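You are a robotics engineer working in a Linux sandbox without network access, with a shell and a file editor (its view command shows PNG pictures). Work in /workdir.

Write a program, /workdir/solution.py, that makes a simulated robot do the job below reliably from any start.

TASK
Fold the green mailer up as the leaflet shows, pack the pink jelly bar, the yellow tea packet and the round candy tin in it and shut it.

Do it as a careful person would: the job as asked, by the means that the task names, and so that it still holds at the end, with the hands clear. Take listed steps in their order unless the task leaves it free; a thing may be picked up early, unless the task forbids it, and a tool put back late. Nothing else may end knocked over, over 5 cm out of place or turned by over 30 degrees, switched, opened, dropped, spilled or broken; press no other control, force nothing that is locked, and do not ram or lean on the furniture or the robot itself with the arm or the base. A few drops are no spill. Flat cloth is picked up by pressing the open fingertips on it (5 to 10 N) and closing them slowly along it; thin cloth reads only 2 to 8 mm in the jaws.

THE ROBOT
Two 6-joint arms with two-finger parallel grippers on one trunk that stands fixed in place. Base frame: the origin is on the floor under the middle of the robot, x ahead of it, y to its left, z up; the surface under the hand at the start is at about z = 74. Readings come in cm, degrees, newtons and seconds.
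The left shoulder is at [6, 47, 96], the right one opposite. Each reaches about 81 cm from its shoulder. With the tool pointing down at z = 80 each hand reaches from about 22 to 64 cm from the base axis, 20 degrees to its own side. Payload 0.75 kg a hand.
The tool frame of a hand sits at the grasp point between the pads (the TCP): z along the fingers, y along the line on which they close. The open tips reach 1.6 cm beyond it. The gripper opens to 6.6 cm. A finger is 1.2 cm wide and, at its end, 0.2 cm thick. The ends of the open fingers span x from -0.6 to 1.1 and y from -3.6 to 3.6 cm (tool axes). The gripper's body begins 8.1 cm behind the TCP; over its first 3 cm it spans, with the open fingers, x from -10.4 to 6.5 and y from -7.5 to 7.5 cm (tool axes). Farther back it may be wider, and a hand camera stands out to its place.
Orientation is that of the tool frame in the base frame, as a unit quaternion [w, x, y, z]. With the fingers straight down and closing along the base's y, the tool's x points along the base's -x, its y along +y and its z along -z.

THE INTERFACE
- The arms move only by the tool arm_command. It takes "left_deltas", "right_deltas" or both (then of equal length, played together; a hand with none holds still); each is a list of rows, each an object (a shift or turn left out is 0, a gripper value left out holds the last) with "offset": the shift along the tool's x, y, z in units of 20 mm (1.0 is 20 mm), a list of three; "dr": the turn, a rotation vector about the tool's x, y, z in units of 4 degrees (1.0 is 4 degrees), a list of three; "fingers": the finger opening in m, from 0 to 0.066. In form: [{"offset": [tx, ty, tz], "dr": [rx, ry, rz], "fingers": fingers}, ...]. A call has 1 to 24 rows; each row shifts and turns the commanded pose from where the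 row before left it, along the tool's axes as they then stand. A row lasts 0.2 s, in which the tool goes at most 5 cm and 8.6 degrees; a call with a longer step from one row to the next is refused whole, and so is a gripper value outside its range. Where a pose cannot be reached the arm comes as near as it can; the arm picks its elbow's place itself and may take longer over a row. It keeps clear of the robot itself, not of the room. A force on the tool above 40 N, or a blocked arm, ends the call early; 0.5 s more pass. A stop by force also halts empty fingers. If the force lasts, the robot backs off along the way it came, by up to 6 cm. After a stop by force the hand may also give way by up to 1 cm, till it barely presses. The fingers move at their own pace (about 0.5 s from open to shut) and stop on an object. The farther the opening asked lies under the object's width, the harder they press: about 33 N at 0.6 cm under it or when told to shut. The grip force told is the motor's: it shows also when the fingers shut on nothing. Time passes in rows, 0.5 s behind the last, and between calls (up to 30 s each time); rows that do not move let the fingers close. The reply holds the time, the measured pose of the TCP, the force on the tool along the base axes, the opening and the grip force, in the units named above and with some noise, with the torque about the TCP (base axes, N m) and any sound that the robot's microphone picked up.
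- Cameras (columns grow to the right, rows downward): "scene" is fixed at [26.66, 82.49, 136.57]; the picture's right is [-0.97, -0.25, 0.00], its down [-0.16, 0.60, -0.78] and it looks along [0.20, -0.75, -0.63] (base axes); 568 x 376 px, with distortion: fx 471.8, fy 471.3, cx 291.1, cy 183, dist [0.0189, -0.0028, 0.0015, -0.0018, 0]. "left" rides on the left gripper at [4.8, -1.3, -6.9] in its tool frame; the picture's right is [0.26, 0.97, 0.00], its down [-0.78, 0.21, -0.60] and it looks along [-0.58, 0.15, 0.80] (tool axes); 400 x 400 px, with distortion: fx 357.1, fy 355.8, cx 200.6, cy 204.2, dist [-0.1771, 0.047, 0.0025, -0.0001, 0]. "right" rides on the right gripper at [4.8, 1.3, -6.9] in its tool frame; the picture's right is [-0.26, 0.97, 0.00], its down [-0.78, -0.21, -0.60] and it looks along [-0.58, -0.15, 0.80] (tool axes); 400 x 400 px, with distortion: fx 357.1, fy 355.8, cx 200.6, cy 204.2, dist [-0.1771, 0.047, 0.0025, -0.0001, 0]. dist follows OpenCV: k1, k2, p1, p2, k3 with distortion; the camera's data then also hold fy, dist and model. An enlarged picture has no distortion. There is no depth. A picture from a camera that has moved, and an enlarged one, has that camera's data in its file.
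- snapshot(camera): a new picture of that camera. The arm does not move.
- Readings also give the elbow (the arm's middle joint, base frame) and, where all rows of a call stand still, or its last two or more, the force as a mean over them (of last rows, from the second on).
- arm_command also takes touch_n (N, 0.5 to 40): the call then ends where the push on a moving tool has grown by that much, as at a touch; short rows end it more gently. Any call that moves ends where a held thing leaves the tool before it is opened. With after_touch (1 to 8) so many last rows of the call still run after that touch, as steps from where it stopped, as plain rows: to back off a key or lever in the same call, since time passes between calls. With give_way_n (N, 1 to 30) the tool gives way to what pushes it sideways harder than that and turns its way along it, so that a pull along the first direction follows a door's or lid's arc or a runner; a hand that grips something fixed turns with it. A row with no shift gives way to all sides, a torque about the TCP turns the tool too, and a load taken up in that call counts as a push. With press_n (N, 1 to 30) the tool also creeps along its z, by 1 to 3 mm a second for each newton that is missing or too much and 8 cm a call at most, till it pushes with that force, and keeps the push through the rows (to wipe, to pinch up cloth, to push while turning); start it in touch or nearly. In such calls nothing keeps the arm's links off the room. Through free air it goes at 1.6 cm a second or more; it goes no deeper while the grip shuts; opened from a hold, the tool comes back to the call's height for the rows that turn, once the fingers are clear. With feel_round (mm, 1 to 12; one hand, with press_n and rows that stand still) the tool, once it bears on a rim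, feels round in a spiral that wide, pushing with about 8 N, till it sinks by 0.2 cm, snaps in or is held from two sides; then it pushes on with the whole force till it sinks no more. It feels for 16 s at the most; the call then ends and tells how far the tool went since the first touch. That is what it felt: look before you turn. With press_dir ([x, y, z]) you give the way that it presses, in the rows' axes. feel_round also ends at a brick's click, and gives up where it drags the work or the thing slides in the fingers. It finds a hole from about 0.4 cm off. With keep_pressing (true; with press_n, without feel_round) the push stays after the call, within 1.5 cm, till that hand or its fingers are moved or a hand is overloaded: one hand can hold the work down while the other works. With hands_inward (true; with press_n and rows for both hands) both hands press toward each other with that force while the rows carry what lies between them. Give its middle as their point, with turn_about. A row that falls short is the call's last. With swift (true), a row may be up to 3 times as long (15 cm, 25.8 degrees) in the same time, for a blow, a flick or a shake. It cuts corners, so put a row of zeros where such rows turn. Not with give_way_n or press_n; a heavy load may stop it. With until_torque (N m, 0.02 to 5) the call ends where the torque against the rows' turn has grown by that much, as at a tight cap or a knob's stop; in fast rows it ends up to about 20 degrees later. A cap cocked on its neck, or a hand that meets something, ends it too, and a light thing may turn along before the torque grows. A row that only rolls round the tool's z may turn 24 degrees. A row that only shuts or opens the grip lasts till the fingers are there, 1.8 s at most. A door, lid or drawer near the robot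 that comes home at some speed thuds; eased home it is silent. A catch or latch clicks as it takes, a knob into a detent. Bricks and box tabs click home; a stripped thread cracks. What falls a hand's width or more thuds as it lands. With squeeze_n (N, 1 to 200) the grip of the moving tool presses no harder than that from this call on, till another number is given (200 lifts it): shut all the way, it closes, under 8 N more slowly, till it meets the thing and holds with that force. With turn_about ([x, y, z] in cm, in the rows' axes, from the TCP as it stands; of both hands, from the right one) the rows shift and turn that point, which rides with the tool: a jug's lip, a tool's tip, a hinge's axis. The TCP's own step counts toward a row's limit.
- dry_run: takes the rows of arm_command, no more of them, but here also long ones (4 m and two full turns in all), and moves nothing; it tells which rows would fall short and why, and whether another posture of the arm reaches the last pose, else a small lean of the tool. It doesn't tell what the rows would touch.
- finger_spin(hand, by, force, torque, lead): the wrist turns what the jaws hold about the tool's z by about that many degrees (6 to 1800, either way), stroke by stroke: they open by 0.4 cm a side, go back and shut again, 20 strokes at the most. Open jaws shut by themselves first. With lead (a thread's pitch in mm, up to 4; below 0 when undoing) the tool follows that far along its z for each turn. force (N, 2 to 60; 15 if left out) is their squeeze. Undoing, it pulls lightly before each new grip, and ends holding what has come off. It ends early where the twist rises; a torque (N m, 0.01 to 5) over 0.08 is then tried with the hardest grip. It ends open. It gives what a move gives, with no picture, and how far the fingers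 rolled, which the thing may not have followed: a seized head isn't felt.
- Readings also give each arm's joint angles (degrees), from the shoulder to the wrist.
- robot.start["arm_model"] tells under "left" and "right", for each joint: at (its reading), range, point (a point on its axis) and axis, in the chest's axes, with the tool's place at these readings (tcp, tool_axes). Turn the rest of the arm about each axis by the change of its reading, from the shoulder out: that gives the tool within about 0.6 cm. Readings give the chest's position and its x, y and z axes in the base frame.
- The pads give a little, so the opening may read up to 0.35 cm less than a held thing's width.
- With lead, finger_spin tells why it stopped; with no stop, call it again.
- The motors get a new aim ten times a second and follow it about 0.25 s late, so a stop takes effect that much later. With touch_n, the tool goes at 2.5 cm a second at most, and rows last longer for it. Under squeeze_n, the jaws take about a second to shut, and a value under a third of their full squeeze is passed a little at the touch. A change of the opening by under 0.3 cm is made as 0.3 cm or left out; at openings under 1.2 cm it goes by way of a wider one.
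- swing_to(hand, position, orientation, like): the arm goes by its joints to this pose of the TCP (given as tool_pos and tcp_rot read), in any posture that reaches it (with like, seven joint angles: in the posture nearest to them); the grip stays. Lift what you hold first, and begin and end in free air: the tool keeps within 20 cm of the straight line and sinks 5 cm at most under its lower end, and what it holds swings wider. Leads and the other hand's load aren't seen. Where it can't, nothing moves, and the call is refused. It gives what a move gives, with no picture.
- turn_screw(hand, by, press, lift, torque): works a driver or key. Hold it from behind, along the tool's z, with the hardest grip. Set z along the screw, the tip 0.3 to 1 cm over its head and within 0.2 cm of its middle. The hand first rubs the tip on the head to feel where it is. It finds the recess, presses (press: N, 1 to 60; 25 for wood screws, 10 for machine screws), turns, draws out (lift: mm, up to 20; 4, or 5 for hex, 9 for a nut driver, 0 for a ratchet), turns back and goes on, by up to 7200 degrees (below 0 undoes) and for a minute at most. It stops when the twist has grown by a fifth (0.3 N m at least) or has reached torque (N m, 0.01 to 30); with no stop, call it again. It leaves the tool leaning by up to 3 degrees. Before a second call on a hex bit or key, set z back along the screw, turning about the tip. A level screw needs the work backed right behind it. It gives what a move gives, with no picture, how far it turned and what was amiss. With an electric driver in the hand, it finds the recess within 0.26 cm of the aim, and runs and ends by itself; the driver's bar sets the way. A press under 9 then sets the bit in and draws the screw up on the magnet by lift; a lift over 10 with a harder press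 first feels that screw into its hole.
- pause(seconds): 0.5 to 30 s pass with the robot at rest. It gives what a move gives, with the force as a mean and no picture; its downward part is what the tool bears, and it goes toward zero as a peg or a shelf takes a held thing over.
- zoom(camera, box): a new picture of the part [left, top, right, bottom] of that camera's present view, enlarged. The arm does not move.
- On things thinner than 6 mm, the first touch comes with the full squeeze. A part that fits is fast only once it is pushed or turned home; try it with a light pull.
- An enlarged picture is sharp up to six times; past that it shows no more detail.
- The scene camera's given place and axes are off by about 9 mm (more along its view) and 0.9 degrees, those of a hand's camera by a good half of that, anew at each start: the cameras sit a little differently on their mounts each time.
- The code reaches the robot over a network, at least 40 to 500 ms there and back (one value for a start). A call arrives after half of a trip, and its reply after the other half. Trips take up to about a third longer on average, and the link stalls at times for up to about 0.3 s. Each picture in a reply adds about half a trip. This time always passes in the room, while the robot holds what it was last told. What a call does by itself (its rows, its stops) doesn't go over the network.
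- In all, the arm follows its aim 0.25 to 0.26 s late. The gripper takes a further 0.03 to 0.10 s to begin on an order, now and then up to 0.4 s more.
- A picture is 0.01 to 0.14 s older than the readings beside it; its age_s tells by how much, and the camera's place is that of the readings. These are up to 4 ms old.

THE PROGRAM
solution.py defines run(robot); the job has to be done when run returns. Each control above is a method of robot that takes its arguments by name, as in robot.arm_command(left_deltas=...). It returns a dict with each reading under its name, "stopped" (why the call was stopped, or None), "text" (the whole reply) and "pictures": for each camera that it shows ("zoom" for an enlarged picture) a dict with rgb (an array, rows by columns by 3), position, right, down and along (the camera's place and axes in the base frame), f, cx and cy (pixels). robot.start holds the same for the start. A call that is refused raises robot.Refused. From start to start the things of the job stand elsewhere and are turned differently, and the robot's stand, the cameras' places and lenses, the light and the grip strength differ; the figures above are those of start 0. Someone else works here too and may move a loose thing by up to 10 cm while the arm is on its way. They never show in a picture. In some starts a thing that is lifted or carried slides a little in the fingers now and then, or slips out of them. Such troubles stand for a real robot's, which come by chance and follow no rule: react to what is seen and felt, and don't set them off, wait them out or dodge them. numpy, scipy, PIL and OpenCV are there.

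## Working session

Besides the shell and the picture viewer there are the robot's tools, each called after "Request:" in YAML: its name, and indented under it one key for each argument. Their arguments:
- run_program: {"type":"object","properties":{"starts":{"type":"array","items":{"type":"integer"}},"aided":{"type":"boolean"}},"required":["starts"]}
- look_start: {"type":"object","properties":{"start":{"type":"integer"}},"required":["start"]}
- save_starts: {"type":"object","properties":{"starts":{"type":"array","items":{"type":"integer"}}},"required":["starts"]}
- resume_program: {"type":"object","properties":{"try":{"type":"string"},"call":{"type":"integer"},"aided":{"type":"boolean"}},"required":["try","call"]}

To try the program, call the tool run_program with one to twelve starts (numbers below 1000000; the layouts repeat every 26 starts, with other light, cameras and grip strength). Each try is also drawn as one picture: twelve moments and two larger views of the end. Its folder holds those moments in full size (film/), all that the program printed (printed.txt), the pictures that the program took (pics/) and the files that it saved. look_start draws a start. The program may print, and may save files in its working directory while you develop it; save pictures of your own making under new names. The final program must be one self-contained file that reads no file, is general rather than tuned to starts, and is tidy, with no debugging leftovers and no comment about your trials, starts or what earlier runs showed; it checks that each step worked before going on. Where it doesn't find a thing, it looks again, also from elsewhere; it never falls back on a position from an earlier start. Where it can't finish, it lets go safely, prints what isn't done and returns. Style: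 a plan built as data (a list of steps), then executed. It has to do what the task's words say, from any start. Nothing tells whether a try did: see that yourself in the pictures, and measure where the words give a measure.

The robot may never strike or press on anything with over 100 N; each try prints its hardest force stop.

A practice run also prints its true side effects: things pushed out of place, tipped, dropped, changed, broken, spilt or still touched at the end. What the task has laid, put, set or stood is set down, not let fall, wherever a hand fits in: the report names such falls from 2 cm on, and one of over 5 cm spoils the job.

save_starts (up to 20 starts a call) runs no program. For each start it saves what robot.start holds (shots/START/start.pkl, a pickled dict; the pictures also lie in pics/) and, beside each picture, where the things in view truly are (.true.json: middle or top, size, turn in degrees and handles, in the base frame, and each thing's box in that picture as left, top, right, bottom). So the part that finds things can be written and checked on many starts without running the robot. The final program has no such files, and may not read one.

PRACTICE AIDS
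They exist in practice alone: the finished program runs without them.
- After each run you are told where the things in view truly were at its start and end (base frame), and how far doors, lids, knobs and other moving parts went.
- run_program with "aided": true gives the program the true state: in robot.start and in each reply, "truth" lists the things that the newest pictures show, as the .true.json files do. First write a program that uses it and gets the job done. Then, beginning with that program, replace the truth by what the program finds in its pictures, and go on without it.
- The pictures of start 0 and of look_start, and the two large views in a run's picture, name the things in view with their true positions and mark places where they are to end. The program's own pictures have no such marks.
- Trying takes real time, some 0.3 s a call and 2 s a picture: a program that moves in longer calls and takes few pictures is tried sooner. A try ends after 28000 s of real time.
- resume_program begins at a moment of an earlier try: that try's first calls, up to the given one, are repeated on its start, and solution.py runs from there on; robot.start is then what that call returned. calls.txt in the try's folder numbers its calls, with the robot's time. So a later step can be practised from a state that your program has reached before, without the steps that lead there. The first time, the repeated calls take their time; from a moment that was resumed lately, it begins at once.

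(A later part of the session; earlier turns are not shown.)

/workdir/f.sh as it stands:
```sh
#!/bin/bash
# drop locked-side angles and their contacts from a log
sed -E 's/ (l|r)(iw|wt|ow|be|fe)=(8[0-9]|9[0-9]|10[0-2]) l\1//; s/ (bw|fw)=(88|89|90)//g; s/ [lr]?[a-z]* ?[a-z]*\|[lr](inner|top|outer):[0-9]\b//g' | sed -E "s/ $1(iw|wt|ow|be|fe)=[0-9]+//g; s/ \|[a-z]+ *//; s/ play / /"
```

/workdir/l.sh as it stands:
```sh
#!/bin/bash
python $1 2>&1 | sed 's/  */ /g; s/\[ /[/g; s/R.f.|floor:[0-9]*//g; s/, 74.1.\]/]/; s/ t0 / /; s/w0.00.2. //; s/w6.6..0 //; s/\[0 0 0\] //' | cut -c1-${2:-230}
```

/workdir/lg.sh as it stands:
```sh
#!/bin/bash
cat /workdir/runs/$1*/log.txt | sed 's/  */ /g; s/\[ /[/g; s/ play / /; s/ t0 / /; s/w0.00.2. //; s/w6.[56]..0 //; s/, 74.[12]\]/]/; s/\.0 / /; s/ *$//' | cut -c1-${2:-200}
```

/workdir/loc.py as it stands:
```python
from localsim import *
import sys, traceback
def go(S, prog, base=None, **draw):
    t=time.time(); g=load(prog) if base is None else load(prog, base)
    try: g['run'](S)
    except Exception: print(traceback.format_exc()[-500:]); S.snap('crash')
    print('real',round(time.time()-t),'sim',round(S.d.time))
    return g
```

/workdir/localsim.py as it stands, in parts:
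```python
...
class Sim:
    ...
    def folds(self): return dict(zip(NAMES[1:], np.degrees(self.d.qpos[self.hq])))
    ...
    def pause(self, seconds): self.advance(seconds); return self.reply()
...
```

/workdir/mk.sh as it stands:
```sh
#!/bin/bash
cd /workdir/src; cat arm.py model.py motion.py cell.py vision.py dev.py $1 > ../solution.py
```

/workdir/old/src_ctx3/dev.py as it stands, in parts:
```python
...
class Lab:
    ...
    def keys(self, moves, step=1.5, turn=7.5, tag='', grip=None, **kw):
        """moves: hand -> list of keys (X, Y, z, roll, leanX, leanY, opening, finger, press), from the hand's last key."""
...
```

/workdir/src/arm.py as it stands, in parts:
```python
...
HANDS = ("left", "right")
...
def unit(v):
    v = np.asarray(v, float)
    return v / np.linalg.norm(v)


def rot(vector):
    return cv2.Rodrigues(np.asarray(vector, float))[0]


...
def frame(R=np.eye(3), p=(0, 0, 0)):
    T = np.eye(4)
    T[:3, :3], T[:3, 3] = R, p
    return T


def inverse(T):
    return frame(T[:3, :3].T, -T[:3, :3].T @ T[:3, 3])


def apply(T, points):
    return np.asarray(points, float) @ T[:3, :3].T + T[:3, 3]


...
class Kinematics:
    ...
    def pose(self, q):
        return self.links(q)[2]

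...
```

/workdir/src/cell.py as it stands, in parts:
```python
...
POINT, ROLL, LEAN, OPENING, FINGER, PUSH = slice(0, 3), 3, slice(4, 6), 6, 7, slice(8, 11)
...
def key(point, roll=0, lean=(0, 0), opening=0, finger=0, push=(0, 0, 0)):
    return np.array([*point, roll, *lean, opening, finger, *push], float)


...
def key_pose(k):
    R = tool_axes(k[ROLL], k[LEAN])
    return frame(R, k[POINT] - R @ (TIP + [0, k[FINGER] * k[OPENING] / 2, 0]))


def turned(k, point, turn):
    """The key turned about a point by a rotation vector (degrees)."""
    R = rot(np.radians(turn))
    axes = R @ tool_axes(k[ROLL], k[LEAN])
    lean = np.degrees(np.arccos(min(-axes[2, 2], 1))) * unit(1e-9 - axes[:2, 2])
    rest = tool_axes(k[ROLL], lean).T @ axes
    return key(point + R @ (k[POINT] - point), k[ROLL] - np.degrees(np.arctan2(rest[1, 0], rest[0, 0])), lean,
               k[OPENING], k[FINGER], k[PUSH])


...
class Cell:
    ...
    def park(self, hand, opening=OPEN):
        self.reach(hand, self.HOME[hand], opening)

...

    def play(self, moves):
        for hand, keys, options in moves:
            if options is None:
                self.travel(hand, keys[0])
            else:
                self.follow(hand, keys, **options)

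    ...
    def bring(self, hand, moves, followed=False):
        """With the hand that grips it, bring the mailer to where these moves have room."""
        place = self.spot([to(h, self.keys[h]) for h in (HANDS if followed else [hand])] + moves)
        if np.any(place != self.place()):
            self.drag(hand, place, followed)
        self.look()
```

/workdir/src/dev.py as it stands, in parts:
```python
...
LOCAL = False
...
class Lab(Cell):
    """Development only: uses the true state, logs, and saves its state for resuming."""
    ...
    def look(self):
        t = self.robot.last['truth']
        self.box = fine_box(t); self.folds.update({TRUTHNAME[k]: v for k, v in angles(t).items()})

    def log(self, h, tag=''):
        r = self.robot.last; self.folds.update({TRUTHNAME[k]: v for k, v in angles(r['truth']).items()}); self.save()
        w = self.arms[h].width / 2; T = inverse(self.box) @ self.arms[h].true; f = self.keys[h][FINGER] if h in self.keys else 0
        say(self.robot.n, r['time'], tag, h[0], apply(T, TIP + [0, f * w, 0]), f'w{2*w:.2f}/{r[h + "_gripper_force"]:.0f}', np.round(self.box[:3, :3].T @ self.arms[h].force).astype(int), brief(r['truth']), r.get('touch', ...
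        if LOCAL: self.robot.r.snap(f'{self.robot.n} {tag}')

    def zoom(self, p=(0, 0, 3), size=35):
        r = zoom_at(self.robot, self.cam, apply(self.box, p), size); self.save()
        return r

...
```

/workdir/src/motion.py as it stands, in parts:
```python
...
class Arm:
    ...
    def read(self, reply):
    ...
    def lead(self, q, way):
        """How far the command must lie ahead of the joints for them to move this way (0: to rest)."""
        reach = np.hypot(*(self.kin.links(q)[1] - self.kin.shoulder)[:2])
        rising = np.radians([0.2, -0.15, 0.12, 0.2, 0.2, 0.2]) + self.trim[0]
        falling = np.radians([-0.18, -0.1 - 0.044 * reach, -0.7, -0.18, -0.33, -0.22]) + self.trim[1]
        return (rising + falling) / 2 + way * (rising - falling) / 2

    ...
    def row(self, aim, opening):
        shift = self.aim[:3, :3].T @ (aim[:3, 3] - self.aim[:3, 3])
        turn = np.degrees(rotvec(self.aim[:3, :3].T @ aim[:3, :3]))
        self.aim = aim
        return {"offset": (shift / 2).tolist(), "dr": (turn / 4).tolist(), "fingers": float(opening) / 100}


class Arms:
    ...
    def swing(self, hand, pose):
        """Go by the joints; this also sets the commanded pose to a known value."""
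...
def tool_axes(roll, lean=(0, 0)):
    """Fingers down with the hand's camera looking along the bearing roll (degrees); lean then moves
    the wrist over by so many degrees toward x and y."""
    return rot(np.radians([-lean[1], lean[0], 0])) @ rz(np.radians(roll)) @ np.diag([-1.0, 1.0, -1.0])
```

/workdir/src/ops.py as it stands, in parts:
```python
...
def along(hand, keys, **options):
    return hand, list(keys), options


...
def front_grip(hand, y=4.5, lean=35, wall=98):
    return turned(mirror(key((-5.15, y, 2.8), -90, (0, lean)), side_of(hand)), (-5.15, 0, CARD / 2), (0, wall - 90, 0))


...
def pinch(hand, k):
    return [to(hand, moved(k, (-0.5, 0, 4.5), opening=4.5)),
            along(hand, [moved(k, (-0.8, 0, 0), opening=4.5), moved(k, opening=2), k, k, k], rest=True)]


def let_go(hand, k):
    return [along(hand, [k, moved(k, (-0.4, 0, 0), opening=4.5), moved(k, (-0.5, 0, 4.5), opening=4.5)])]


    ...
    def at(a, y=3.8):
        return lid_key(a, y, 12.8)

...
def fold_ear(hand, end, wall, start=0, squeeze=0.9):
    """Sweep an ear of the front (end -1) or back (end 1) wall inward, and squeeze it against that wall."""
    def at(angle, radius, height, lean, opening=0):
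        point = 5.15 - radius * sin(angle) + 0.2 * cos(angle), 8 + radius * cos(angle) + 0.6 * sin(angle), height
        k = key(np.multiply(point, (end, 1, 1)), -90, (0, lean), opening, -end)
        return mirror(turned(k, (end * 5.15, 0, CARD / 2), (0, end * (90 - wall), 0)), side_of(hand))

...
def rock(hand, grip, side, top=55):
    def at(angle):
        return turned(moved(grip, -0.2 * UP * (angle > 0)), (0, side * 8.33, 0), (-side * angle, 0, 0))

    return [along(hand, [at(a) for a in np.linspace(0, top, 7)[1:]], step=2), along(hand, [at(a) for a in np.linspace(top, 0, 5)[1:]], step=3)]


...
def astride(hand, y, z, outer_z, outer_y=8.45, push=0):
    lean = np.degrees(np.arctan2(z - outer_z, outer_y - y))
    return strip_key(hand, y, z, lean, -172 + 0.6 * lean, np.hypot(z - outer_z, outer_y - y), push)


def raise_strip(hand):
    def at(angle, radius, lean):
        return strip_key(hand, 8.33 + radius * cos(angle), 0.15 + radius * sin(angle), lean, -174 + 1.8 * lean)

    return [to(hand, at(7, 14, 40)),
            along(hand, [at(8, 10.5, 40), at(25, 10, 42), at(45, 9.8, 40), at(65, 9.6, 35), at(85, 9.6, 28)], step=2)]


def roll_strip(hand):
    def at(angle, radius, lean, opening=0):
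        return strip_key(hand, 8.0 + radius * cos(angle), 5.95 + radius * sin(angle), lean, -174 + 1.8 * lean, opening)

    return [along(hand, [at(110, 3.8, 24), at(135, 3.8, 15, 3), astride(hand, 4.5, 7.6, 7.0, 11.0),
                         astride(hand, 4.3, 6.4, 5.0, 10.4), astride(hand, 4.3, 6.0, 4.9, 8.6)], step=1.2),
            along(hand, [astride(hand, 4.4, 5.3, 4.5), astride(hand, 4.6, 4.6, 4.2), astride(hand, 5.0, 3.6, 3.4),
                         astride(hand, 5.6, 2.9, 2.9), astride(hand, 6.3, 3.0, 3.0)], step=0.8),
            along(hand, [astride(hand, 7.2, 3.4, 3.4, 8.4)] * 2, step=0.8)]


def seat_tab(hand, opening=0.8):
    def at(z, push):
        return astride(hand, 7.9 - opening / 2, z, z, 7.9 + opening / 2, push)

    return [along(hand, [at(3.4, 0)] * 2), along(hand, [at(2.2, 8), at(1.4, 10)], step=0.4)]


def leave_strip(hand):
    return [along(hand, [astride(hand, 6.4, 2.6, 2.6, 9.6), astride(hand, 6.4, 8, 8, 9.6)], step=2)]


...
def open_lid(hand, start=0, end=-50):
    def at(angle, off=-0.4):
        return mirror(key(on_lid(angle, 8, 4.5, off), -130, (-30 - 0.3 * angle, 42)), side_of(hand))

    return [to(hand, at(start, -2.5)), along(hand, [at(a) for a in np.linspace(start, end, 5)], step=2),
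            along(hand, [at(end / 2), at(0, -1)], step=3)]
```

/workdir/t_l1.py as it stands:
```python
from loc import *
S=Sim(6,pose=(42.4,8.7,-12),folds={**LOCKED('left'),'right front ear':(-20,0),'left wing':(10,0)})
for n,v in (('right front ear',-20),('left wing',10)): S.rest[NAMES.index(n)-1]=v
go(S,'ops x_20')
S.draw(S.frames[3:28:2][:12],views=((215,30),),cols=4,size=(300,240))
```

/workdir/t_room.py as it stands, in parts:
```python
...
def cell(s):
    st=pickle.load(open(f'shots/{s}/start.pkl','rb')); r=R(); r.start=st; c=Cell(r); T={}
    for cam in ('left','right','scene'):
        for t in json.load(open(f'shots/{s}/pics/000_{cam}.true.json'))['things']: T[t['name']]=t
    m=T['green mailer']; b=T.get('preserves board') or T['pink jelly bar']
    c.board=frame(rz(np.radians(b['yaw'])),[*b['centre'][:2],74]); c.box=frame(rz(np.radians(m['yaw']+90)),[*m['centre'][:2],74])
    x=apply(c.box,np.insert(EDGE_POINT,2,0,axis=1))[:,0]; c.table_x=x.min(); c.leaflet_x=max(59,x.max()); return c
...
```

```bash
cd /workdir && cat > src/x_20.py <<'EOF'
def run(robot):
    c = Lab(robot, 6, ('046_start6', 132)); c.look()
    G = front_grip('left', 1.5, 35, 89)
    c.play(pinch('left', G)); c.look(); G = c.regrip('left')
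    M = open_lid('right'); c.bring('left', M); c.play(M); c.park('right'); c.look()
    M = fold_ear('right', 1, 89, c.folds.get('right back ear', 0)) + fold_ear('right', -1, 89, c.folds.get('right front ear', 0)); c.bring('left', M); c.play(M); c.park('right'); c.look()
    if not LOCAL: c.zoom()
    if min(c.folds['right back ear'], c.folds['right front ear']) < 80: return
    G = c.regrip('left')
    M = rock('left', G, -1, 62); c.bring('left', M); G = c.regrip('left'); c.play(rock('left', G, -1, 62)); c.look(); c.zoom()
    if c.folds['right outer'] < 17: return
    G = c.regrip('left')
    M = raise_strip('right'); c.bring('left', M); c.play(M)
    M = roll_strip('right'); c.bring('left', M + seat_tab('right') + leave_strip('right'), True); c.play(M)
    for opening in (0.8, 0.7, 0.85):
        c.play(seat_tab('right', opening))
        if 'click' in c.arms.text: break
        c.play([along('right', [astride('right', 7.2, 2, 2, 8.6), astride('right', 7.2, 3.4, 3.4, 8.6)])])
    c.play(leave_strip('right')); c.park('right'); c.look()
    c.play(let_go('left', c.keys['left'])); c.park('left')
    if not LOCAL: c.zoom(); r = c.robot.pause(seconds=1); c.log('left')
EOF
python - <<'EOF'
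import re
s=open('/workdir/src/cell.py').read()
s=s.replace('''def turned(k, point, turn):
    """The key turned about a point by a rotation vector (degrees)."""
    R = rot(np.radians(turn))
    axes = R @ tool_axes(k[ROLL], k[LEAN])
    lean = np.degrees(np.arccos(min(-axes[2, 2], 1))) * unit(1e-9 - axes[:2, 2])
    rest = tool_axes(k[ROLL], lean).T @ axes
    return key(point + R @ (k[POINT] - point), k[ROLL] - np.degrees(np.arctan2(rest[1, 0], rest[0, 0])), lean,
               k[OPENING], k[FINGER], k[PUSH])
''','''def carried(k, T):
    """The key after a rigid motion."""
    axes = T[:3, :3] @ tool_axes(k[ROLL], k[LEAN])
    lean = np.degrees(np.arccos(min(-axes[2, 2], 1))) * unit(1e-9 - axes[:2, 2])
    rest = tool_axes(k[ROLL], lean).T @ axes
    return key(apply(T, k[POINT]), k[ROLL] - np.degrees(np.arctan2(rest[1, 0], rest[0, 0])), lean,
               k[OPENING], k[FINGER], k[PUSH])


def turned(k, point, turn):
    """The key turned about a point by a rotation vector (degrees)."""
    R = rot(np.radians(turn))
    return carried(k, frame(R, point - R @ point))
''')
s=s.replace('''    def play(self, moves):
''','''    def regrip(self, hand):
        """Note where a gripping hand truly is on the mailer."""
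        k = self.keys[hand]
        self.keys[hand] = carried(k, inverse(self.box) @ self.arms[hand].true @ inverse(key_pose(k)))
        return self.keys[hand]

    def play(self, moves):
''')
open('/workdir/src/cell.py','w').write(s)
EOF
./l.sh t_l1.py 300 | ./f.sh l
```

```text
4 10.5 to l [-5.74 1.52 7.28] w4.50/0 [42.4, 8.7] -102.0w=10 rfe=-20 lback ear|linner lfront ear|linner 
5 15.2 l [-5.19 1.5 2.8 ] w0.30/2 [42.4, 8.7] -102.0w=10 rfe=-20 L.f0|front:2 L.f1|front:2 lback ear|linner lfront ear|linner 
spot [42. 10.5 -20. ] {}
6 17.6 dragged l [-5.02 1.51 2.8 ] w0.30/2 [42.2, 10.48] -109.6w=10 rfe=-20 L.f0|front:2 L.f1|front:2 lback ear|linner lfront ear|linner 
7 23.0 to r [2.65 -4.52 13.93] [42.19, 10.48] -109.6w=10 rfe=-20 L.f0|front:2 L.f1|front:2 lback ear|linner lfront ear|linner 
8 25.0 r [10.93 -4.36 11.65] [-1 0 1] [42.2, 10.47] -109.5 bw=83w=10 l=-39 rfe=-20 L.f0|front:2 L.f1|front:2 R.f0|lid:1 R.f1|lid lfront ear|linner 
9 26.6 r [4.13 -4.5 13.95] [42.2, 10.47] -109.6w=10 l=-25 rfe=-20 L.f0|front:2 L.f1|front:2 R.f0|lid R.f1|lid lfront ear|linner 
10 32.1 park r [-0.03 -42.98 24.23] [42.2, 10.47] -109.6w=10 l=-25 rfe=-20 L.f0|front:2 L.f1|front:2 lback ear|linner lfront ear|linner 
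spot [42. 10.5 -5. ] {}
11 34.5 dragged l [-5.25 1.48 2.8 ] w0.30/2 [41.94, 10.47] -95.1w=10 l=-25 rfe=-20 L.f0|front:2 L.f1|front:2 lback ear|linner 
12 39.5 to r [7.88 -12.49 1.75] [41.94, 10.47] -95.1w=10 l=-25 rfe=-20 L.f0|front:2 L.f1|front:2 lback ear|linner lfront ear|linner 
13 41.9 r [2.67 -9.97 1.8 ] [1 -1 0] [41.93, 10.46] -95.2w=10 l=-25 rbe=62 rfe=-20 L.f0|front:2 L.f1|front:2 R.f0|rback ear:2 R.f1|rback ear:1 lfront ear|linner 
14 44.1 r [2.75 -7.11 1.92] w3.31/0 [0 -3 -1] [42.15, 10.64] -93.7w=10 l=-24 rbe=113 rfe=-20 rlw=1 L.f0|front:2 L.f1|front:2 R.f0|rback ear:3 R.f1|rback ear:1 R.f1|rwing:2 lback ear|linner lfront ear|linner 
15 46.0 r [5.05 -6.1 2.18] w0.93/2 [0 -4 -1] [42.31, 10.83, 74.23] -92.5 fw=91w=10 l=-23 rbe=160 rfe=-20 rlw=3 L.f0|front:3 L.f1|front:2 R.f0|rback ear:4 R.f1|back:3 R.f1|rwing:2 lback ear|linner lfront ear|linner 
16 48.0 r [0.92 -10.58 2.26] w5.62/0 [42.25, 10.7] -93.9w=10 l=-25 rbe=88 rfe=-20 L.f0|front:2 L.f1|front:2 R.f0|rback ear:3 R.f1|back:2 R.f1|rwing:2 lback ear|linner lfront ear|linner 
17 51.2 to r [-9.32 -11.18 1.72] [42.24, 10.67] -94.0w=10 l=-25 rbe=88 rfe=-20 L.f0|front:2 L.f1|front:2 lback ear|linner lfront ear|linner 
18 53.6 r [-2.49 -9.77 1.8 ] [-1 -1 0] [42.24, 10.67] -94.0w=10 l=-25 rbe=88 rfe=60 L.f0|front:2 L.f1|front:2 R.f0|rfront ear:2 R.f1|rfront ear:1 lback ear|linner lfront ear|linner 
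19 55.8 r [-2.31 -7. 2.05] w3.31/0 [0 -1 -1] [42.23, 10.67] -94.1w=10 l=-25 rbe=88 rfe=119 L.f0|front:2 L.f1|front:2 R.f0|rfront ear:1 R.f1|rfront ear:2 lback ear|linner lfront ear|linner 
20 57.7 r [-4.13 -5.7 2.47] w0.91/1 [1 -1 -1] [42.19, 10.65] -94.5w=10 l=-25 rbe=88 rfe=166 L.f0|front:2 L.f1|front:3 R.f0|front:2 R.f1|rfront ear:3 lback ear|linner lfront ear|linner 
21 59.7 r [-0.91 -10.57 2.27] w5.62/0 [42.17, 10.63] -94.6w=10 l=-25 rbe=88 rfe=91 L.f0|front:2 L.f1|front:3 R.f0|front R.f1|rfront ear:3 lback ear|linner lfront ear|linner 
23 66.5 park r [-10.21 -44.87 24.23] [42.17, 10.62] -94.6w=10 l=-25 rbe=88 rfe=91 L.f0|front:2 L.f1|front:2 lback ear|linner lfront ear|linner 
spot [42. 13.5 -15. ] {}
24 68.9 dragged l [-5.01 1.5 2.8 ] w0.30/2 [42.22, 13.49] -104.5w=10 l=-25 rbe=88 rfe=91 L.f0|front:2 L.f1|front:2 lback ear|linner lfront ear|linner 
25 72.2 l [-5.09 -6.22 10.05] w0.30/2 [41.2, 9.04, 81.47] -104.0 t61w=10 l=-24 rbe=87 rfe=91 row=61 L.f0|front:2 L.f1|front:2 lback ear|linner 
26 75.4 l [-5.27 1.5 2.8 ] w0.30/2 [42.14, 13.49] -104.7w=10 l=-25 rbe=88 rfe=91 row=27 L.f0|front:2 L.f1|front:2 lback ear|linner 
spot [39. 18. 0.] {}
28 78.2 dragged l [-5.24 1.49 2.8 ] w0.30/2 [38.96, 17.98] -90.1w=10 l=-25 rbe=88 rfe=91 row=27 L.f0|front:2 L.f1|front:2 lback ear|linner 
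30 85.2 to r [-0.61 -22.23 1.85] [38.95, 17.97] -90.1w=10 l=-25 rbe=88 rfe=91 row=27 L.f0|front:2 L.f1|front:2 lback ear|linner lfront ear|linner 
31 88.1 r [-0.42 -9.23 9.8 ] [0 -1 1] [38.95, 17.98] -90.1w=10 l=-25 rbe=89 rfe=91 riw=6 row=83 rwt=8 L.f0|front:2 L.f1|front:2 R.f0|rinner:2 R.f1|rinner:1 lback ear|linner lfront ear|linner 
spot [36. 7.5 0. ] {}
32 91.5 dragged l [-5.13 1.59 2.8 ] w0.30/2 [36.08, 7.62] -89.7w=10 l=-25 rbe=89 rfe=91 riw=6 row=83 rwt=7 L.f0|front:2 L.f1|front:2 R.f0|rinner:2 lback ear|linner lfront ear|linner 
33 95.1 r [-0.62 -4.46 6.19] w4.47/2 [0 -4 4] [36.1, 7.62] -89.7w=10 l=-25 rbe=90 rfe=93 riw=11 row=90 rwt=79 L.f0|front:2 L.f1|front:2 R.f0|rinner:2 R.f0|router:4 R.f1|rinner:3 lback ear|linner rfront ear|
34 97.3 r [-0.42 -6.26 3.43] w2.20/3 [-1 -1 3] [36.3, 7.74] -89.1w=10 l=-25 rbe=90 rfe=90 riw=40 row=90 rwt=114 L.f0|front:3 L.f1|front:2 R.f0|router:8 R.f1|rinner:3 lback ear|linner lfront ear|linner rfront e
35 98.7 r [-0.55 -7.15 3.37] w1.36/9 [0 -1 0] [36.29, 7.69] -89.4w=10 l=-25 rbe=90 rfe=90 riw=66 row=90 rwt=106 L.f0|front:2 L.f1|front:2 R.f0|router:15 R.f1|rinner:16 lback ear|linner lfront ear|linner rback ea
36 100.0 r [-0.6 -7.49 3.37] w1.03/12 [-1 0 0] [36.29, 7.67] -89.6w=10 l=-25 rbe=90 rfe=90 riw=78 row=90 rwt=103 L.f0|front:3 L.f1|front:2 R.f0|router:18 R.f1|rinner:17 floor|rinner:12 lback ear|linner lfront ear|linner rfront
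37 102.0 r [-0.6 -7.59 1.05] w1.00/10 [-2 1 9] [36.27, 7.59] -90.3w=10 l=-25 rbe=89 rfe=89 riw=77 row=89 rwt=103 L.f0|front:4 L.f1|front:3 R.f0|router:15 R.f1|rinner:14 rba
38 103.8 r [-0.61 -6.37 8.03] w3.20/0 [36.19, 7.56] -90.0w=10 l=-25 rbe=90 rfe=90 riw=77 row=90 rwt=102 L.f0|front:2 L.f1|front:2 R.f0|router:11 R.f1|rinner:13 lback ear|linner lfront ear|linner rback ear|router
40 111.4 park r [-8.55 -40.85 24.22] [36.18, 7.55] -89.9w=10 l=-25 rbe=90 rfe=90 riw=77 row=90 rwt=102 L.f0|front:2 L.f1|front:2 lback ear|linner lfront ear|linner rback ear|rinner rfront ear|rinner 
41 113.9 l [-5.69 1.49 7.31] w4.50/0 [36.17, 7.56] -89.9w=10 l=-25 rbe=90 rfe=90 riw=77 row=90 rwt=102 L.f0|front:33 L.f1|front:33 lback ear|linner lfront ear|linner rback ear|rinner rfront ear|rinner 
42 119.1 park l [-12.33 44.46 20.23] [36.21, 7.58] -90.2w=10 l=-25 rbe=90 rfe=90 riw=77 row=90 rwt=102 lback ear|linner lfront ear|linner rback ear|rinner rfront ear|rinner 
real 27 sim 119
```

```bash
cd /workdir && ./mk.sh "ops.py x_20.py" && echo ok
```

```text
ok
```

Request:
resume_program:
  try: "046_start6"
  call: 132
  aided: true

```text
start 6: the program crashed; ended at 430 s after 45 calls; force stops 0; side effects: gift front is still touched; picture: runs/048_start6/film.png
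truly, at the start (base frame, cm): green mailer middle [32.1, 3.1, 74.1], turned -98.0 degrees; pink jelly bar middle [38.9, -23.8, 75.8], turned -78.0 degrees; green mailer inside top [32.5, 3.0, 74.3], turned -98.0 degrees; yellow tea packet middle [46.3, -22.3, 75.8], turned -78.0 degrees; round candy tin middle [30.6, -25.5, 75.8], turned -78.0 degrees; preserves board middle [38.3, -24.0, 74.4], turned -78.0 degrees; green mailer back wall middle [40.1, 2.0, 74.1], turned to -0.0 degrees (shut 90.0, open 0.0); green mailer left back ear middle [41.3, 12.1, 74.1], turned to 0.0 degrees (shut 90.0, open 0.0); green mailer front wall middle [24.2, 4.2, 74.1], turned to -0.0 degrees (shut 90.0, open 0.0); green mailer left outer wall middle [33.6, 14.2, 74.1], turned to -0.0 degrees (shut 90.0, open 0.0); green mailer right inner wall middle [29.7, -14.4, 74.1], turned to -0.0 degrees (shut 90.0, open 0.0); green mailer right back ear middle [38.5, -8.1, 74.1], turned to 0.0 degrees (shut 90.0, open 0.0); green mailer right outer wall middle [30.6, -8.1, 74.1], turned to -0.0 degrees (shut 90.0, open 0.0); green mailer lid middle [47.9, 0.9, 74.1], turned to -0.0 degrees (shut 90.0, open 0.0); green mailer left wall top middle [34.1, 17.4, 74.1], turned to -0.0 degrees (shut 90.0, open 0.0); green mailer left front ear middle [25.7, 14.3, 74.1], turned to -0.0 degrees (shut 90.0, open 0.0)
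truly, at the end (base frame, cm): green mailer middle [36.4, 7.8, 74.3], turned -89.0 degrees; green mailer inside top [36.8, 7.8, 74.5], turned -89.0 degrees; yellow tea packet middle [46.3, -22.3, 75.8], turned -78.0 degrees; round candy tin middle [30.6, -25.5, 75.8], turned -78.0 degrees; green mailer front wall middle [31.2, 7.8, 77.1], turned to 88.6 degrees (shut 90.0, open 0.0); green mailer right inner wall middle [36.4, -1.3, 80.5], turned to 52.4 degrees (shut 90.0, open 0.0); green mailer left front ear middle [33.4, 15.8, 77.1], turned to 89.4 degrees (shut 90.0, open 0.0); green mailer right wall top middle [36.5, -4.0, 79.2], turned to 54.6 degrees (shut 90.0, open 0.0); green mailer right front ear middle [33.5, -0.3, 77.1], turned to 88.2 degrees (shut 90.0, open 0.0); green mailer left inner wall middle [36.3, 15.5, 77.4], turned to 99.5 degrees (shut 90.0, open 0.0); green mailer right outer wall middle [36.5, -2.3, 76.6], turned to 51.6 degrees (shut 90.0, open 0.0); green mailer left wall top middle [36.3, 15.8, 80.2], turned to 79.7 degrees (shut 90.0, open 0.0); green mailer left outer wall middle [36.3, 16.2, 77.2], turned to 89.6 degrees (shut 90.0, open 0.0); green mailer right lid wing middle [42.8, -1.4, 85.1], turned to 0.1 degrees (shut 90.0, open 0.0); green mailer right back ear middle [39.4, -0.2, 77.1], turned to 87.8 degrees (shut 90.0, open 0.0); green mailer back wall middle [41.6, 7.9, 77.3], turned to 89.6 degrees (shut 90.0, open 0.0)
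truly, parts that move: green mailer back wall turns from 90 (shut) to 0 (open) degrees: -0 at the start, -0 to 89.6 on the way, 89.6 at the end; green mailer left back ear turns from 90 (shut) to 0 (open) degrees: 0 at the start, 0 to 0 on the way, 0 at the end; green mailer front wall turns from 90 (shut) to 0 (open) degrees: -0 at the start, -0 to 89.8 on the way, 88.6 at the end; green mailer left outer wall turns from 90 (shut) to 0 (open) degrees: -0 at the start, -0 to 89.6 on the way, 89.6 at the end; green mailer right inner wall turns from 90 (shut) to 0 (open) degrees: -0 at the start, -0 to 97.4 on the way, 52.4 at the end; green mailer right back ear turns from 90 (shut) to 0 (open) degrees: 0 at the start, 0 to 163.2 on the way, 87.8 at the end; green mailer right outer wall turns from 90 (shut) to 0 (open) degrees: -0 at the start, -0 to 90.4 on the way, 51.6 at the end; green mailer lid turns from 90 (shut) to 0 (open) degrees: -0 at the start, -35 to 0.6 on the way, -14 at the end
Traceback (most recent call last):
  File "solution.py", line 1188, in run
    c.play(leave_strip('right')); c.park('right'); c.look()
                                  ~~~~~~^^^^^^^^^
  File "solution.py", line 995, in park
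    super().park(hand, *a); self.log(hand, 'park')
    ~~~~~~~~~~~~^^^^^^^^^^
  File "solution.py", line 602, in park
    self.reach(hand, self.HOME[hand], opening)
    ~~~~~~~~~~^^^^^^^^^^^^^^^^^^^^^^^^^^^^^^^^
  File "solution.py", line 593, in reach
    self.arms.settle(hand)
    ~~~~~~~~~~~~~~~~^^^^^^
  File "solution.py", line 394, in settle
    self.swing(hand, arm.kin.pose(arm.q + arm.lead(arm.q, 0)))
    ~~~~~~~~~~^^^^^^^^^^^^^^^^^^^^^^^^^^^^^^^^^^^^^^^^^^^^^^^^
  File "solution.py", line 386, in swing
    self.take(self.robot.swing_to(hand=hand, position=pose[:3, 3].tolist(), orientation=[w, x, y, z],
              ~~~~~~~~~~~~~~~~~~~^^^^^^^^^^^^^^^^^^^^^^^^^^^^^^^^^^^^^^^^^^^^^^^^^^^^^^^^^^^^^^^^^^^^
  File "solution.py", line 875, in call
    r = getattr(self.r, name)(**kw)
Refused: it found no way there; nothing moved
```

```bash
cd /workdir && ./lg.sh 048 220 | ./f.sh l
```

```text
134 326.6 to l [-5.68 1.7 7.33] w4.47/0 [-10 4 1] [42.4, 8.7] -102 llw=10 rfe=-20
135 330 l [-5.1 1.62 2.73] w0.19/33 [-8 3 3] [42.7, 8.6] -102.0 llw=10 rfe=-20
spot [44. 9. -20.] {}
136 332.1 dragged l [-5.4 1.67 2.73] w0.19/34 [-12 0 3] [44.1, 9.1] -110 llw=10 rfe=-20
138 338.5 to r [2.4 -4.64 13.97] [-1 -8 2] [44.2, 9.1] -110 llw=10 rfe=-20
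139 340.4 r [10.53 -4.45 11.63] [-11 -15 4] [44.2, 9.0] -109 bw=82 llw=10 l=-35 rfe=-20
140 341.9 r [4.18 -4.56 13.29] [4 17 -8] [44.2, 9.0] -109 llw=10 l=-15 rfe=-20
141 347.4 park r [-2.09 -42.13 24.31] [5 9 2] [44.2, 9.0] -110 llw=10 l=-14 rfe=-20
spot [46. 12. -10.] {}
142 350.3 dragged l [-5.39 1.51 2.73] w0.19/33 [6 -3 2] [46.1, 11.9] -100 llw=10 l=-14 rfe=-20
143 355.2 to r [7.96 -12.65 1.84] [-11 -11 2] [46.1, 11.9] -100 llw=10 l=-14 rfe=-20
144 357.5 r [2.38 -10.09 1.44] [-8 -14 7] [46.1, 11.9] -100 llw=10 l=-14 rbe=55 rfe=-20
145 359.6 r [2.59 -6.86 2. ] w3.28/0 [-11 -14 7] [46.2, 12.1] -99 t1 llw=10 l=-14 rbe=112 rfe=-20
146 361.3 r [4.8 -5.57 2.39] w0.84/1 [-8 -11 7] [46.5, 12.4, 74.3] -98 t1 llw=10 l=-14 rbe=163 rfe=-20
147 363.2 r [0.63 -10.51 1.85] w5.59/0 [12 14 -10] [46.4, 12.3] -98 t1 llw=10 l=-14 rbe=88 rfe=-20
148 366.3 to r [-9.38 -11.15 1.63] [-2 -6 3] [46.4, 12.3] -99 t1 llw=10 l=-14 rbe=88 rfe=-20
149 368.7 r [-2.45 -9.76 1.59] [-10 -13 7] [46.4, 12.3] -99 t1 llw=10 l=-14 rbe=88 rfe=54
150 370.8 r [-2.24 -6.99 2.35] w3.34/0 [-5 -10 8] [46.4, 12.3] -99 t1 llw=10 l=-14 rbe=88 rfe=104
151 373 r [-4.14 -5.5 2.59] w0.92/0 [-6 -11 8] [46.6, 12.5] -98.0 t1 llw=10 l=-14 rbe=88 rfe=162
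152 374.9 r [-0.96 -10.65 1.78] w5.63/0 [7 12 -12] [46.6, 12.4] -99 t1 llw=10 l=-14 rbe=88 rfe=88
153 380.6 park r [-10.28 -47.52 24.25] [5 6 0] [46.5, 12.4] -99 t1 llw=10 l=-14 rbe=88 rfe=88
spot [45. 13.5 -20. ] {}
155 383.3 dragged l [-5.27 1.73 2.73] w0.19/33 [-12 1 2] [45.3, 13.6] -110 t1w=10 l=-14 rbe=88 rfe=88
156 386.4 l [-5.3 -5.76 10.07] w0.19/33 [-15 14 3] [43.7, 9.2, 81.2] -109 t57w=10 l=-14 rbe=87 rfe=88 row=58 rwt=1
157 389.5 l [-5.1 1.61 3.06] w0.19/33 [1 -1 8] [45.6, 13.4, 74.7] -109 t3w=10 l=-14 rbe=87 rfe=87 row=25 rwt=1
spot [39. 18. 0.] {}
159 393 dragged l [-5.32 1.74 2.87] w0.19/33 [6 -1 0] [39.2, 17.9, 74.5] -90.0 t2w=10 l=-14 rbe=87 rfe=87 row=25
161 400.2 to r [-0.5 -22.26 2.12] [-5 -6 4] [39.2, 17.9, 74.5] -90 t2 rbe=87 rfe=87 row=25 rwt=1
162 403 r [-0.5 -9.27 9.26] [-11 -19 1] [39.1, 17.9, 74.5] -90.0 t2 rbe=89 rfe=89 riw=5 row=81 rwt=6
spot [36. 7.5 0. ] {}
163 406.5 dragged l [-5.38 1.91 2.92] w0.19/33 [-4 6 1] [36.1, 7.6, 74.5] -90 t2 rbe=89 rfe=89 riw=3 row=82 rwt=4
164 410 r [-0.38 -4.31 6.15] w4.51/1 [-7 -15 7] [36.1, 7.4, 74.4] -90.0 t1 rbe=90 rfe=90 riw=8 row=90 rwt=87
165 412.5 r [-0.28 -6.15 3.69] w1.93/10 [-6 -9 -1] [36.5, 7.9, 74.3] -89 t1 rbe=90 rfe=90 riw=59 row=90 rwt=99
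166 413.9 r [-0.65 -6.6 3.78] w1.70/27 [9 17 -7] [36.4, 7.7] -91 t1 rbe=89 rfe=89 riw=65 row=89 rwt=96
167 415 r [-0.65 -6.61 3.79] w1.70/27 [8 16 -6] [36.4, 7.7, 74.3] -91.0 t1 rbe=89 rfe=89 riw=66 row=89 rwt=96
168 416.9 r [-0.68 -6.46 3.71] w1.68/27 [-10 -14 30] [36.5, 7.8] -91 t1 rbe=89 rfe=89 riw=67 row=89 rwt=95
169 418.2 r [-0.56 -6.57 4.06] w1.66/19 [-2 -3 -8] [36.5, 7.7, 74.3] -91 t1 rbe=89 rfe=89 riw=71 row=89 rwt=92
170 419.3 r [-0.57 -6.59 4.1 ] w1.60/33 [-13 -19 4] [36.5, 7.7, 74.3] -91 t1 rbe=89 rfe=89 riw=74 row=89 rwt=90
171 421.2 r [-0.62 -6.41 3.71] w1.57/33 [-4 -3 33] [36.6, 7.9] -91 rbe=90 rfe=90 riw=78 row=90 rwt=86
172 422.5 r [-0.66 -6.6 4.03] w1.60/13 [-5 -7 -8] [36.5, 7.7, 74.4] -91 t2 rbe=89 rfe=89 riw=78 row=89 rwt=87
173 423.6 r [-0.57 -6.73 4.01] w1.32/33 [-13 -19 6] [36.6, 7.8, 74.3] -91 t1 rbe=90 rfe=90 riw=94 row=90 rwt=75
174 425.5 r [-0.58 -6.69 3.76] w1.28/33 [2 4 38] [36.6, 7.9] -91 rbe=90 rfe=90 riw=97 row=90 rwt=73
175 427.3 r [-0.51 -6.72 3.71] w1.51/6 [7 12 -3] [36.5, 7.8, 74.3] -90 t1 bw=91 rbe=89 rfe=89 riw=91 row=89 rwt=78
176 429.2 r [-0.67 -6.15 8.31] w3.25/0 [1 0 -8] [36.4, 7.8, 74.3] -90 t1 rbe=88 rfe=88 riw=52 row=52 rwt=55
```

```bash
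cd /workdir && ./lg.sh 044 200 | sed -E 's/ (bw|fw|lbe|lfe|llw|rfe)=-?[0-9]+//g' | head -20; ./lg.sh 043 200 | sed -E 's/ (bw|fw|lbe|lfe|llw|rfe)=-?[0-9]+//g' | tail -12; ./lg.sh 046 200 | sed -E 's/ (bw|fw|lbe|lfe|llw|rfe)=-?[0-9]+//g' | head -5; ls runs/048*/ runs/048*/film
```

```text
117 289 l [-0.68 6.5 3.03] w2.02/6 [-16 9 5] [42.2, 8.7] -101.0 liw=73 low=90 lwt=89
118 290.6 l [-0.61 7.24 3.23] w1.26/8 [10 -5 -5] [42.2, 8.7, 74.3] -101 t1 liw=105 low=90 lwt=70
119 291.9 l [-0.63 7.5 3.24] w0.94/34 [9 -7 -6] [42.2, 8.7, 74.3] -101 t1 liw=111 low=90 lwt=69
120 293 l [-0.64 7.53 3.18] w0.92/33 [-4 0 11] [42.2, 8.7] -101.0 t1 liw=110 low=90 lwt=70
121 294.1 l [-0.66 7.54 3.12] w0.92/33 [1 -2 19] [42.2, 8.7] -101 liw=110 low=90 lwt=70
122 295.3 l [-0.65 7.53 3.1 ] w0.92/33 [4 -3 29] [42.2, 8.6] -101 liw=110 low=90 lwt=70
123 296.4 l [-0.62 7.5 3.09] w0.92/33 [-1 -1 34] [42.2, 8.6] -101 t1 liw=109 low=90 lwt=71
124 297.4 l [-0.59 7.49 3.08] w0.92/33 [-5 1 38] [42.3, 8.6] -101 t1 liw=108 low=90 lwt=72
125 298.8 l [-0.64 6.04 2.29] w3.61/0 [2 -2 -8] [42.1, 9.0] -102 t1 liw=91 low=88 lwt=66
126 300.1 l [-0.76 6.14 7.58] w3.59/0 [-1 1 -8] [42.0, 9.0, 74.3] -101 t1 liw=63 low=51 lwt=48
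128 307.8 park l [-26.64 42.2 20.18] [7 4 -2] [42.0, 9.1, 74.3] -101 t2 liw=63
129 310.3 r [5.68 -13.2 6.97] w4.47/0 [9 11 -10] [41.8, 9.1] -101
130 316 park r [-6.91 -40.59 24.25] [6 7 2] [41.8, 9.1] -101.0 liw=63 low=51 lwt=48
132 318 l [-26.68 42.18 20.21] [5 2 -2] [41.8, 9.1] -101.0 liw=63 lwt=48
112 278.7 to l [-0.47 22.09 2.43] [1 1 1] [41.8, 9.1] -101 low=15 lwt=1
113 281.4 l [-0.59 9.36 9.41] [0 2 -8] [42.0, 8.8] -100 liw=12 low=76 lwt=14 rbe=1
114 284.9 l [-0.55 4.33 6.14] w4.49/0 [-11 8 5] [41.8, 8.9] -100 liw=17 low=90 lwt=76
115 286.1 l [-0.35 4.55 4.89] w3.93/1 [-13 8 5] [42.0, 8.8] -101 liw=33 low=90 lwt=82
116 288 l [-0.36 5.52 3.1 ] w2.94/0 [-8 6 5] [42.1, 8.8] -101.0 liw=62 low=88 lwt=87
117 289.4 l [-0.44 6.31 2.94] w1.89/32 [0 -3 21] [42.1, 8.7] -100 liw=75 low=90 lwt=88 rbe=1
118 290.7 l [-0.29 6.57 2.97] w1.70/26 [6 -5 4] [42.2, 8.7] -101 liw=84 low=89 lwt=83
119 292.4 l [-0.65 5.99 7.59] w3.59/0 [-1 1 -9] [41.9, 9.1] -101 t1 liw=46 low=64 lwt=55
121 300 park l [-26.05 41.98 20.29] [9 5 2] [41.9, 9.1, 74.3] -101.0 t1
122 302.5 r [5.65 -13.23 6.96] w4.51/0 [9 10 -9] [41.8, 9.2] -102
123 308.1 park r [-6.71 -40.94 24.25] [5 3 -1] [41.8, 9.2] -102 liw=41 lwt=48
125 310.1 l [-26.15 41.94 20.22] [6 4 -1] [41.8, 9.2] -102 liw=41 lwt=48
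119 291.8 l [-0.76 8.09 2.98] w0.99/24 [10 -4 2] [42.3, 8.7] -101 liw=110 low=90 lwt=70
120 292.9 l [-0.55 7.88 2.86] w0.99/16 [-5 2 21] [42.5, 8.5] -101 liw=107 low=90 lwt=73
121 294 l [-0.41 7.83 2.53] w1.03/18 [-4 4 24] [42.5, 8.5] -101.0 liw=100 low=90 lwt=80 CLICK
122 295.2 l [-0.36 7.83 1.57] w1.34/2 [-4 4 -8] [42.6, 8.5, 74.4] -101 t2 liw=99 low=90 lwt=80
123 296.1 l [-0.33 7.69 1.67] w1.78/1 [1 0 -7] [42.5, 8.6, 74.4] -102 t2 liw=99 low=90 lwt=80
runs/048_start6/:
calls.txt
film
film.png
log.txt
pics
printed.txt
solution.py
state.pkl
text.txt

runs/048_start6/film:
00_318s.png
01_338s.png
02_338s.png
03_358s.png
04_358s.png
05_381s.png
06_381s.png
07_403s.png
08_403s.png
09_426s.png
10_426s.png
11_430s.png
```

```bash
cd /workdir
python - <<'EOF'
s=open('/workdir/src/ops.py').read()
old=s[s.index("    return [along(hand, [at(110, 3.8, 24)"):s.index("def seat_tab")]
new='''    return [along(hand, [at(110, 3.8, 24), at(135, 4.0, 15, 3), astride(hand, 4.2, 7.8, 7.0, 11.0),
                         astride(hand, 3.7, 6.4, 5.0, 10.0), astride(hand, 3.6, 5.8, 4.7, 8.6)], step=1.2),
            along(hand, [astride(hand, 3.7, 4.8, 4.1), astride(hand, 4.0, 3.6, 3.3), astride(hand, 4.5, 2.5, 2.5),
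                         astride(hand, 5.2, 1.5, 1.7)], step=0.8)]


def close_strip(hand):
    return [along(hand, [astride(hand, 6.0, 1.7, 1.9), astride(hand, 6.8, 2.1, 2.2, 8.4), astride(hand, 7.5, 2.6, 2.6, 8.2),
                         astride(hand, 7.5, 2.8, 2.8, 8.2)], step=0.6)]


'''
s=s.replace(old,new)
open('/workdir/src/ops.py','w').write(s)
s=open('/workdir/src/motion.py').read()
s=s.replace('''            self.swing(hand, arm.kin.pose(arm.q + arm.lead(arm.q, 0)))
            arm.goal = arm.q
''','''            try:
                self.swing(hand, arm.kin.pose(arm.q + arm.lead(arm.q, 0)))
            except self.robot.Refused:
                arm.unsure = True
            arm.goal = arm.q
''')
open('/workdir/src/motion.py','w').write(s)
EOF
cat > src/x_21.py <<'EOF'
def run(robot):
    c = Lab(robot, 6, ('048_start6', 163)); c.look()
    for h in HANDS: c.arms[h].unsure = False
    hand = 'right'
    c.play(roll_strip(hand))
    for opening in (0.8, 0.7, 0.85, 0.8):
        c.play(close_strip(hand))
        if c.arms[hand].width < 1.2: c.play(seat_tab(hand, opening))
        if 'click' in c.arms.text: break
        w = c.arms[hand].width + 0.3
        c.play([along(hand, [astride(hand, 8.45 - w, 2.6, 2.6), astride(hand, 8.45 - w, 1.4, 1.6)])])
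    c.play(leave_strip('right')); c.park('right'); c.look()
    c.play(let_go('left', c.keys['left'])); c.park('left')
    if not LOCAL: c.zoom(); r = c.robot.pause(seconds=1); c.log('left')
EOF
./mk.sh "ops.py x_21.py"
```

```text
(no output)
```

Request:
resume_program:
  try: "048_start6"
  call: 163
  aided: true

```text
start 6: the program crashed; ended at 407 s after 1 calls; force stops 0; side effects: gift front is still touched; gift right inner is still touched; picture: runs/049_start6/film.png
truly, at the start (base frame, cm): green mailer middle [32.1, 3.1, 74.1], turned -98.0 degrees; pink jelly bar middle [38.9, -23.8, 75.8], turned -78.0 degrees; green mailer inside top [32.5, 3.0, 74.3], turned -98.0 degrees; yellow tea packet middle [46.3, -22.3, 75.8], turned -78.0 degrees; round candy tin middle [30.6, -25.5, 75.8], turned -78.0 degrees; preserves board middle [38.3, -24.0, 74.4], turned -78.0 degrees; green mailer back wall middle [40.1, 2.0, 74.1], turned to -0.0 degrees (shut 90.0, open 0.0); green mailer left back ear middle [41.3, 12.1, 74.1], turned to 0.0 degrees (shut 90.0, open 0.0); green mailer front wall middle [24.2, 4.2, 74.1], turned to -0.0 degrees (shut 90.0, open 0.0); green mailer left outer wall middle [33.6, 14.2, 74.1], turned to -0.0 degrees (shut 90.0, open 0.0); green mailer right inner wall middle [29.7, -14.4, 74.1], turned to -0.0 degrees (shut 90.0, open 0.0); green mailer right back ear middle [38.5, -8.1, 74.1], turned to 0.0 degrees (shut 90.0, open 0.0); green mailer right outer wall middle [30.6, -8.1, 74.1], turned to -0.0 degrees (shut 90.0, open 0.0); green mailer lid middle [47.9, 0.9, 74.1], turned to -0.0 degrees (shut 90.0, open 0.0); green mailer left wall top middle [34.1, 17.4, 74.1], turned to -0.0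 degrees (shut 90.0, open 0.0); green mailer left front ear middle [25.7, 14.3, 74.1], turned to -0.0 degrees (shut 90.0, open 0.0)
truly, at the end (base frame, cm): green mailer middle [36.1, 7.6, 74.5], turned -90.0 degrees; green mailer inside top [36.5, 7.6, 74.7], turned -90.0 degrees; yellow tea packet middle [46.3, -22.3, 75.8], turned -78.0 degrees; round candy tin middle [30.6, -25.5, 75.8], turned -78.0 degrees; green mailer right inner wall middle [36.0, -1.5, 83.9], turned to 3.4 degrees (shut 90.0, open 0.0); green mailer front wall middle [30.9, 7.6, 77.3], turned to 89.4 degrees (shut 90.0, open 0.0); green mailer right wall top middle [36.0, -1.5, 80.8], turned to 4.2 degrees (shut 90.0, open 0.0); green mailer right outer wall middle [36.1, -1.1, 77.6], turned to 82.1 degrees (shut 90.0, open 0.0); green mailer right lid wing middle [42.4, -1.5, 85.5], turned to 0.1 degrees (shut 90.0, open 0.0); green mailer left wall top middle [36.0, 15.7, 80.3], turned to 79.7 degrees (shut 90.0, open 0.0); green mailer left outer wall middle [36.0, 16.0, 77.3], turned to 89.6 degrees (shut 90.0, open 0.0); green mailer right back ear middle [39.0, -0.4, 77.5], turned to 88.8 degrees (shut 90.0, open 0.0); green mailer back wall middle [41.2, 7.7, 77.5], turned to 89.6 degrees (shut 90.0, open 0.0); green mailer lid middle [42.4, 7.8, 85.3], turned to -14.0 degrees (shut 90.0, open 0.0); green mailer left lid wing middle [41.9, 17.1, 85.2], turned to 10.2 degrees (shut 90.0, open 0.0); green mailer tuck flap middle [44.1, 7.9, 92.6], turned to 0.0 degrees (shut 90.0, open 0.0)
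truly, parts that move: green mailer back wall turns from 90 (shut) to 0 (open) degrees: -0 at the start, -0 to 89.6 on the way, 89.6 at the end; green mailer left back ear turns from 90 (shut) to 0 (open) degrees: 0 at the start, 0 to 0 on the way, 0 at the end; green mailer front wall turns from 90 (shut) to 0 (open) degrees: -0 at the start, -0 to 89.8 on the way, 89.4 at the end; green mailer left outer wall turns from 90 (shut) to 0 (open) degrees: -0 at the start, -0 to 89.6 on the way, 89.6 at the end; green mailer right inner wall turns from 90 (shut) to 0 (open) degrees: -0 at the start, -0 to 5 on the way, 3.4 at the end; green mailer right back ear turns from 90 (shut) to 0 (open) degrees: 0 at the start, 0 to 163.2 on the way, 88.8 at the end; green mailer right outer wall turns from 90 (shut) to 0 (open) degrees: -0 at the start, -0 to 82.1 on the way, 82.1 at the end; green mailer lid turns from 90 (shut) to 0 (open) degrees: -0 at the start, -35 to 0.6 on the way, -14 at the end
Traceback (most recent call last):
  File "solution.py", line 1181, in run
    c.play(roll_strip(hand))
    ~~~~~~^^^^^^^^^^^^^^^^^^
  File "solution.py", line 628, in play
    self.follow(hand, keys, **options)
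    ~~~~~~~~~~~^^^^^^^^^^^^^^^^^^^^^^^
  File "solution.py", line 990, in follow
    try: super().follow(hand, keys, *a, **kw)
         ~~~~~~~~~~~~~~^^^^^^^^^^^^^^^^^^^^^^
  File "solution.py", line 613, in follow
    self.arms.play({hand: [self.box @ key_pose(k) for k in rows]},
    ~~~~~~~~~~~~~~^^^^^^^^^^^^^^^^^^^^^^^^^^^^^^^^^^^^^^^^^^^^^^^^
  File "solution.py", line 432, in play
    reply = self.take(self.robot.arm_command(**deltas, **options))
                      ~~~~~~~~~~~~~~~~~~~~~~^^^^^^^^^^^^^^^^^^^^^
  File "solution.py", line 878, in call
    r = getattr(self.r, name)(**kw)
Refused: 0.06846897107449475 is not a number from 0 to 0.066
```

```bash
cd /workdir && ./lg.sh 049 220 | ./f.sh l
```

```text
cat: '/workdir/runs/049*/log.txt': No such file or directory
```

```bash
cd /workdir && sed -i 's/"fingers": float(opening) \/ 100}/"fingers": float(np.clip(opening, 0, 6.6)) \/ 100}/' src/motion.py && sed -i 's/astride(hand, 4.2, 7.8, 7.0, 11.0)/astride(hand, 4.2, 7.8, 7.0, 10.7)/; s/astride(hand, 3.7, 6.4, 5.0, 10.0)/astride(hand, 3.7, 6.4, 5.0, 9.9)/' src/ops.py && ./mk.sh "ops.py x_21.py"
```

```text
(no output)
```

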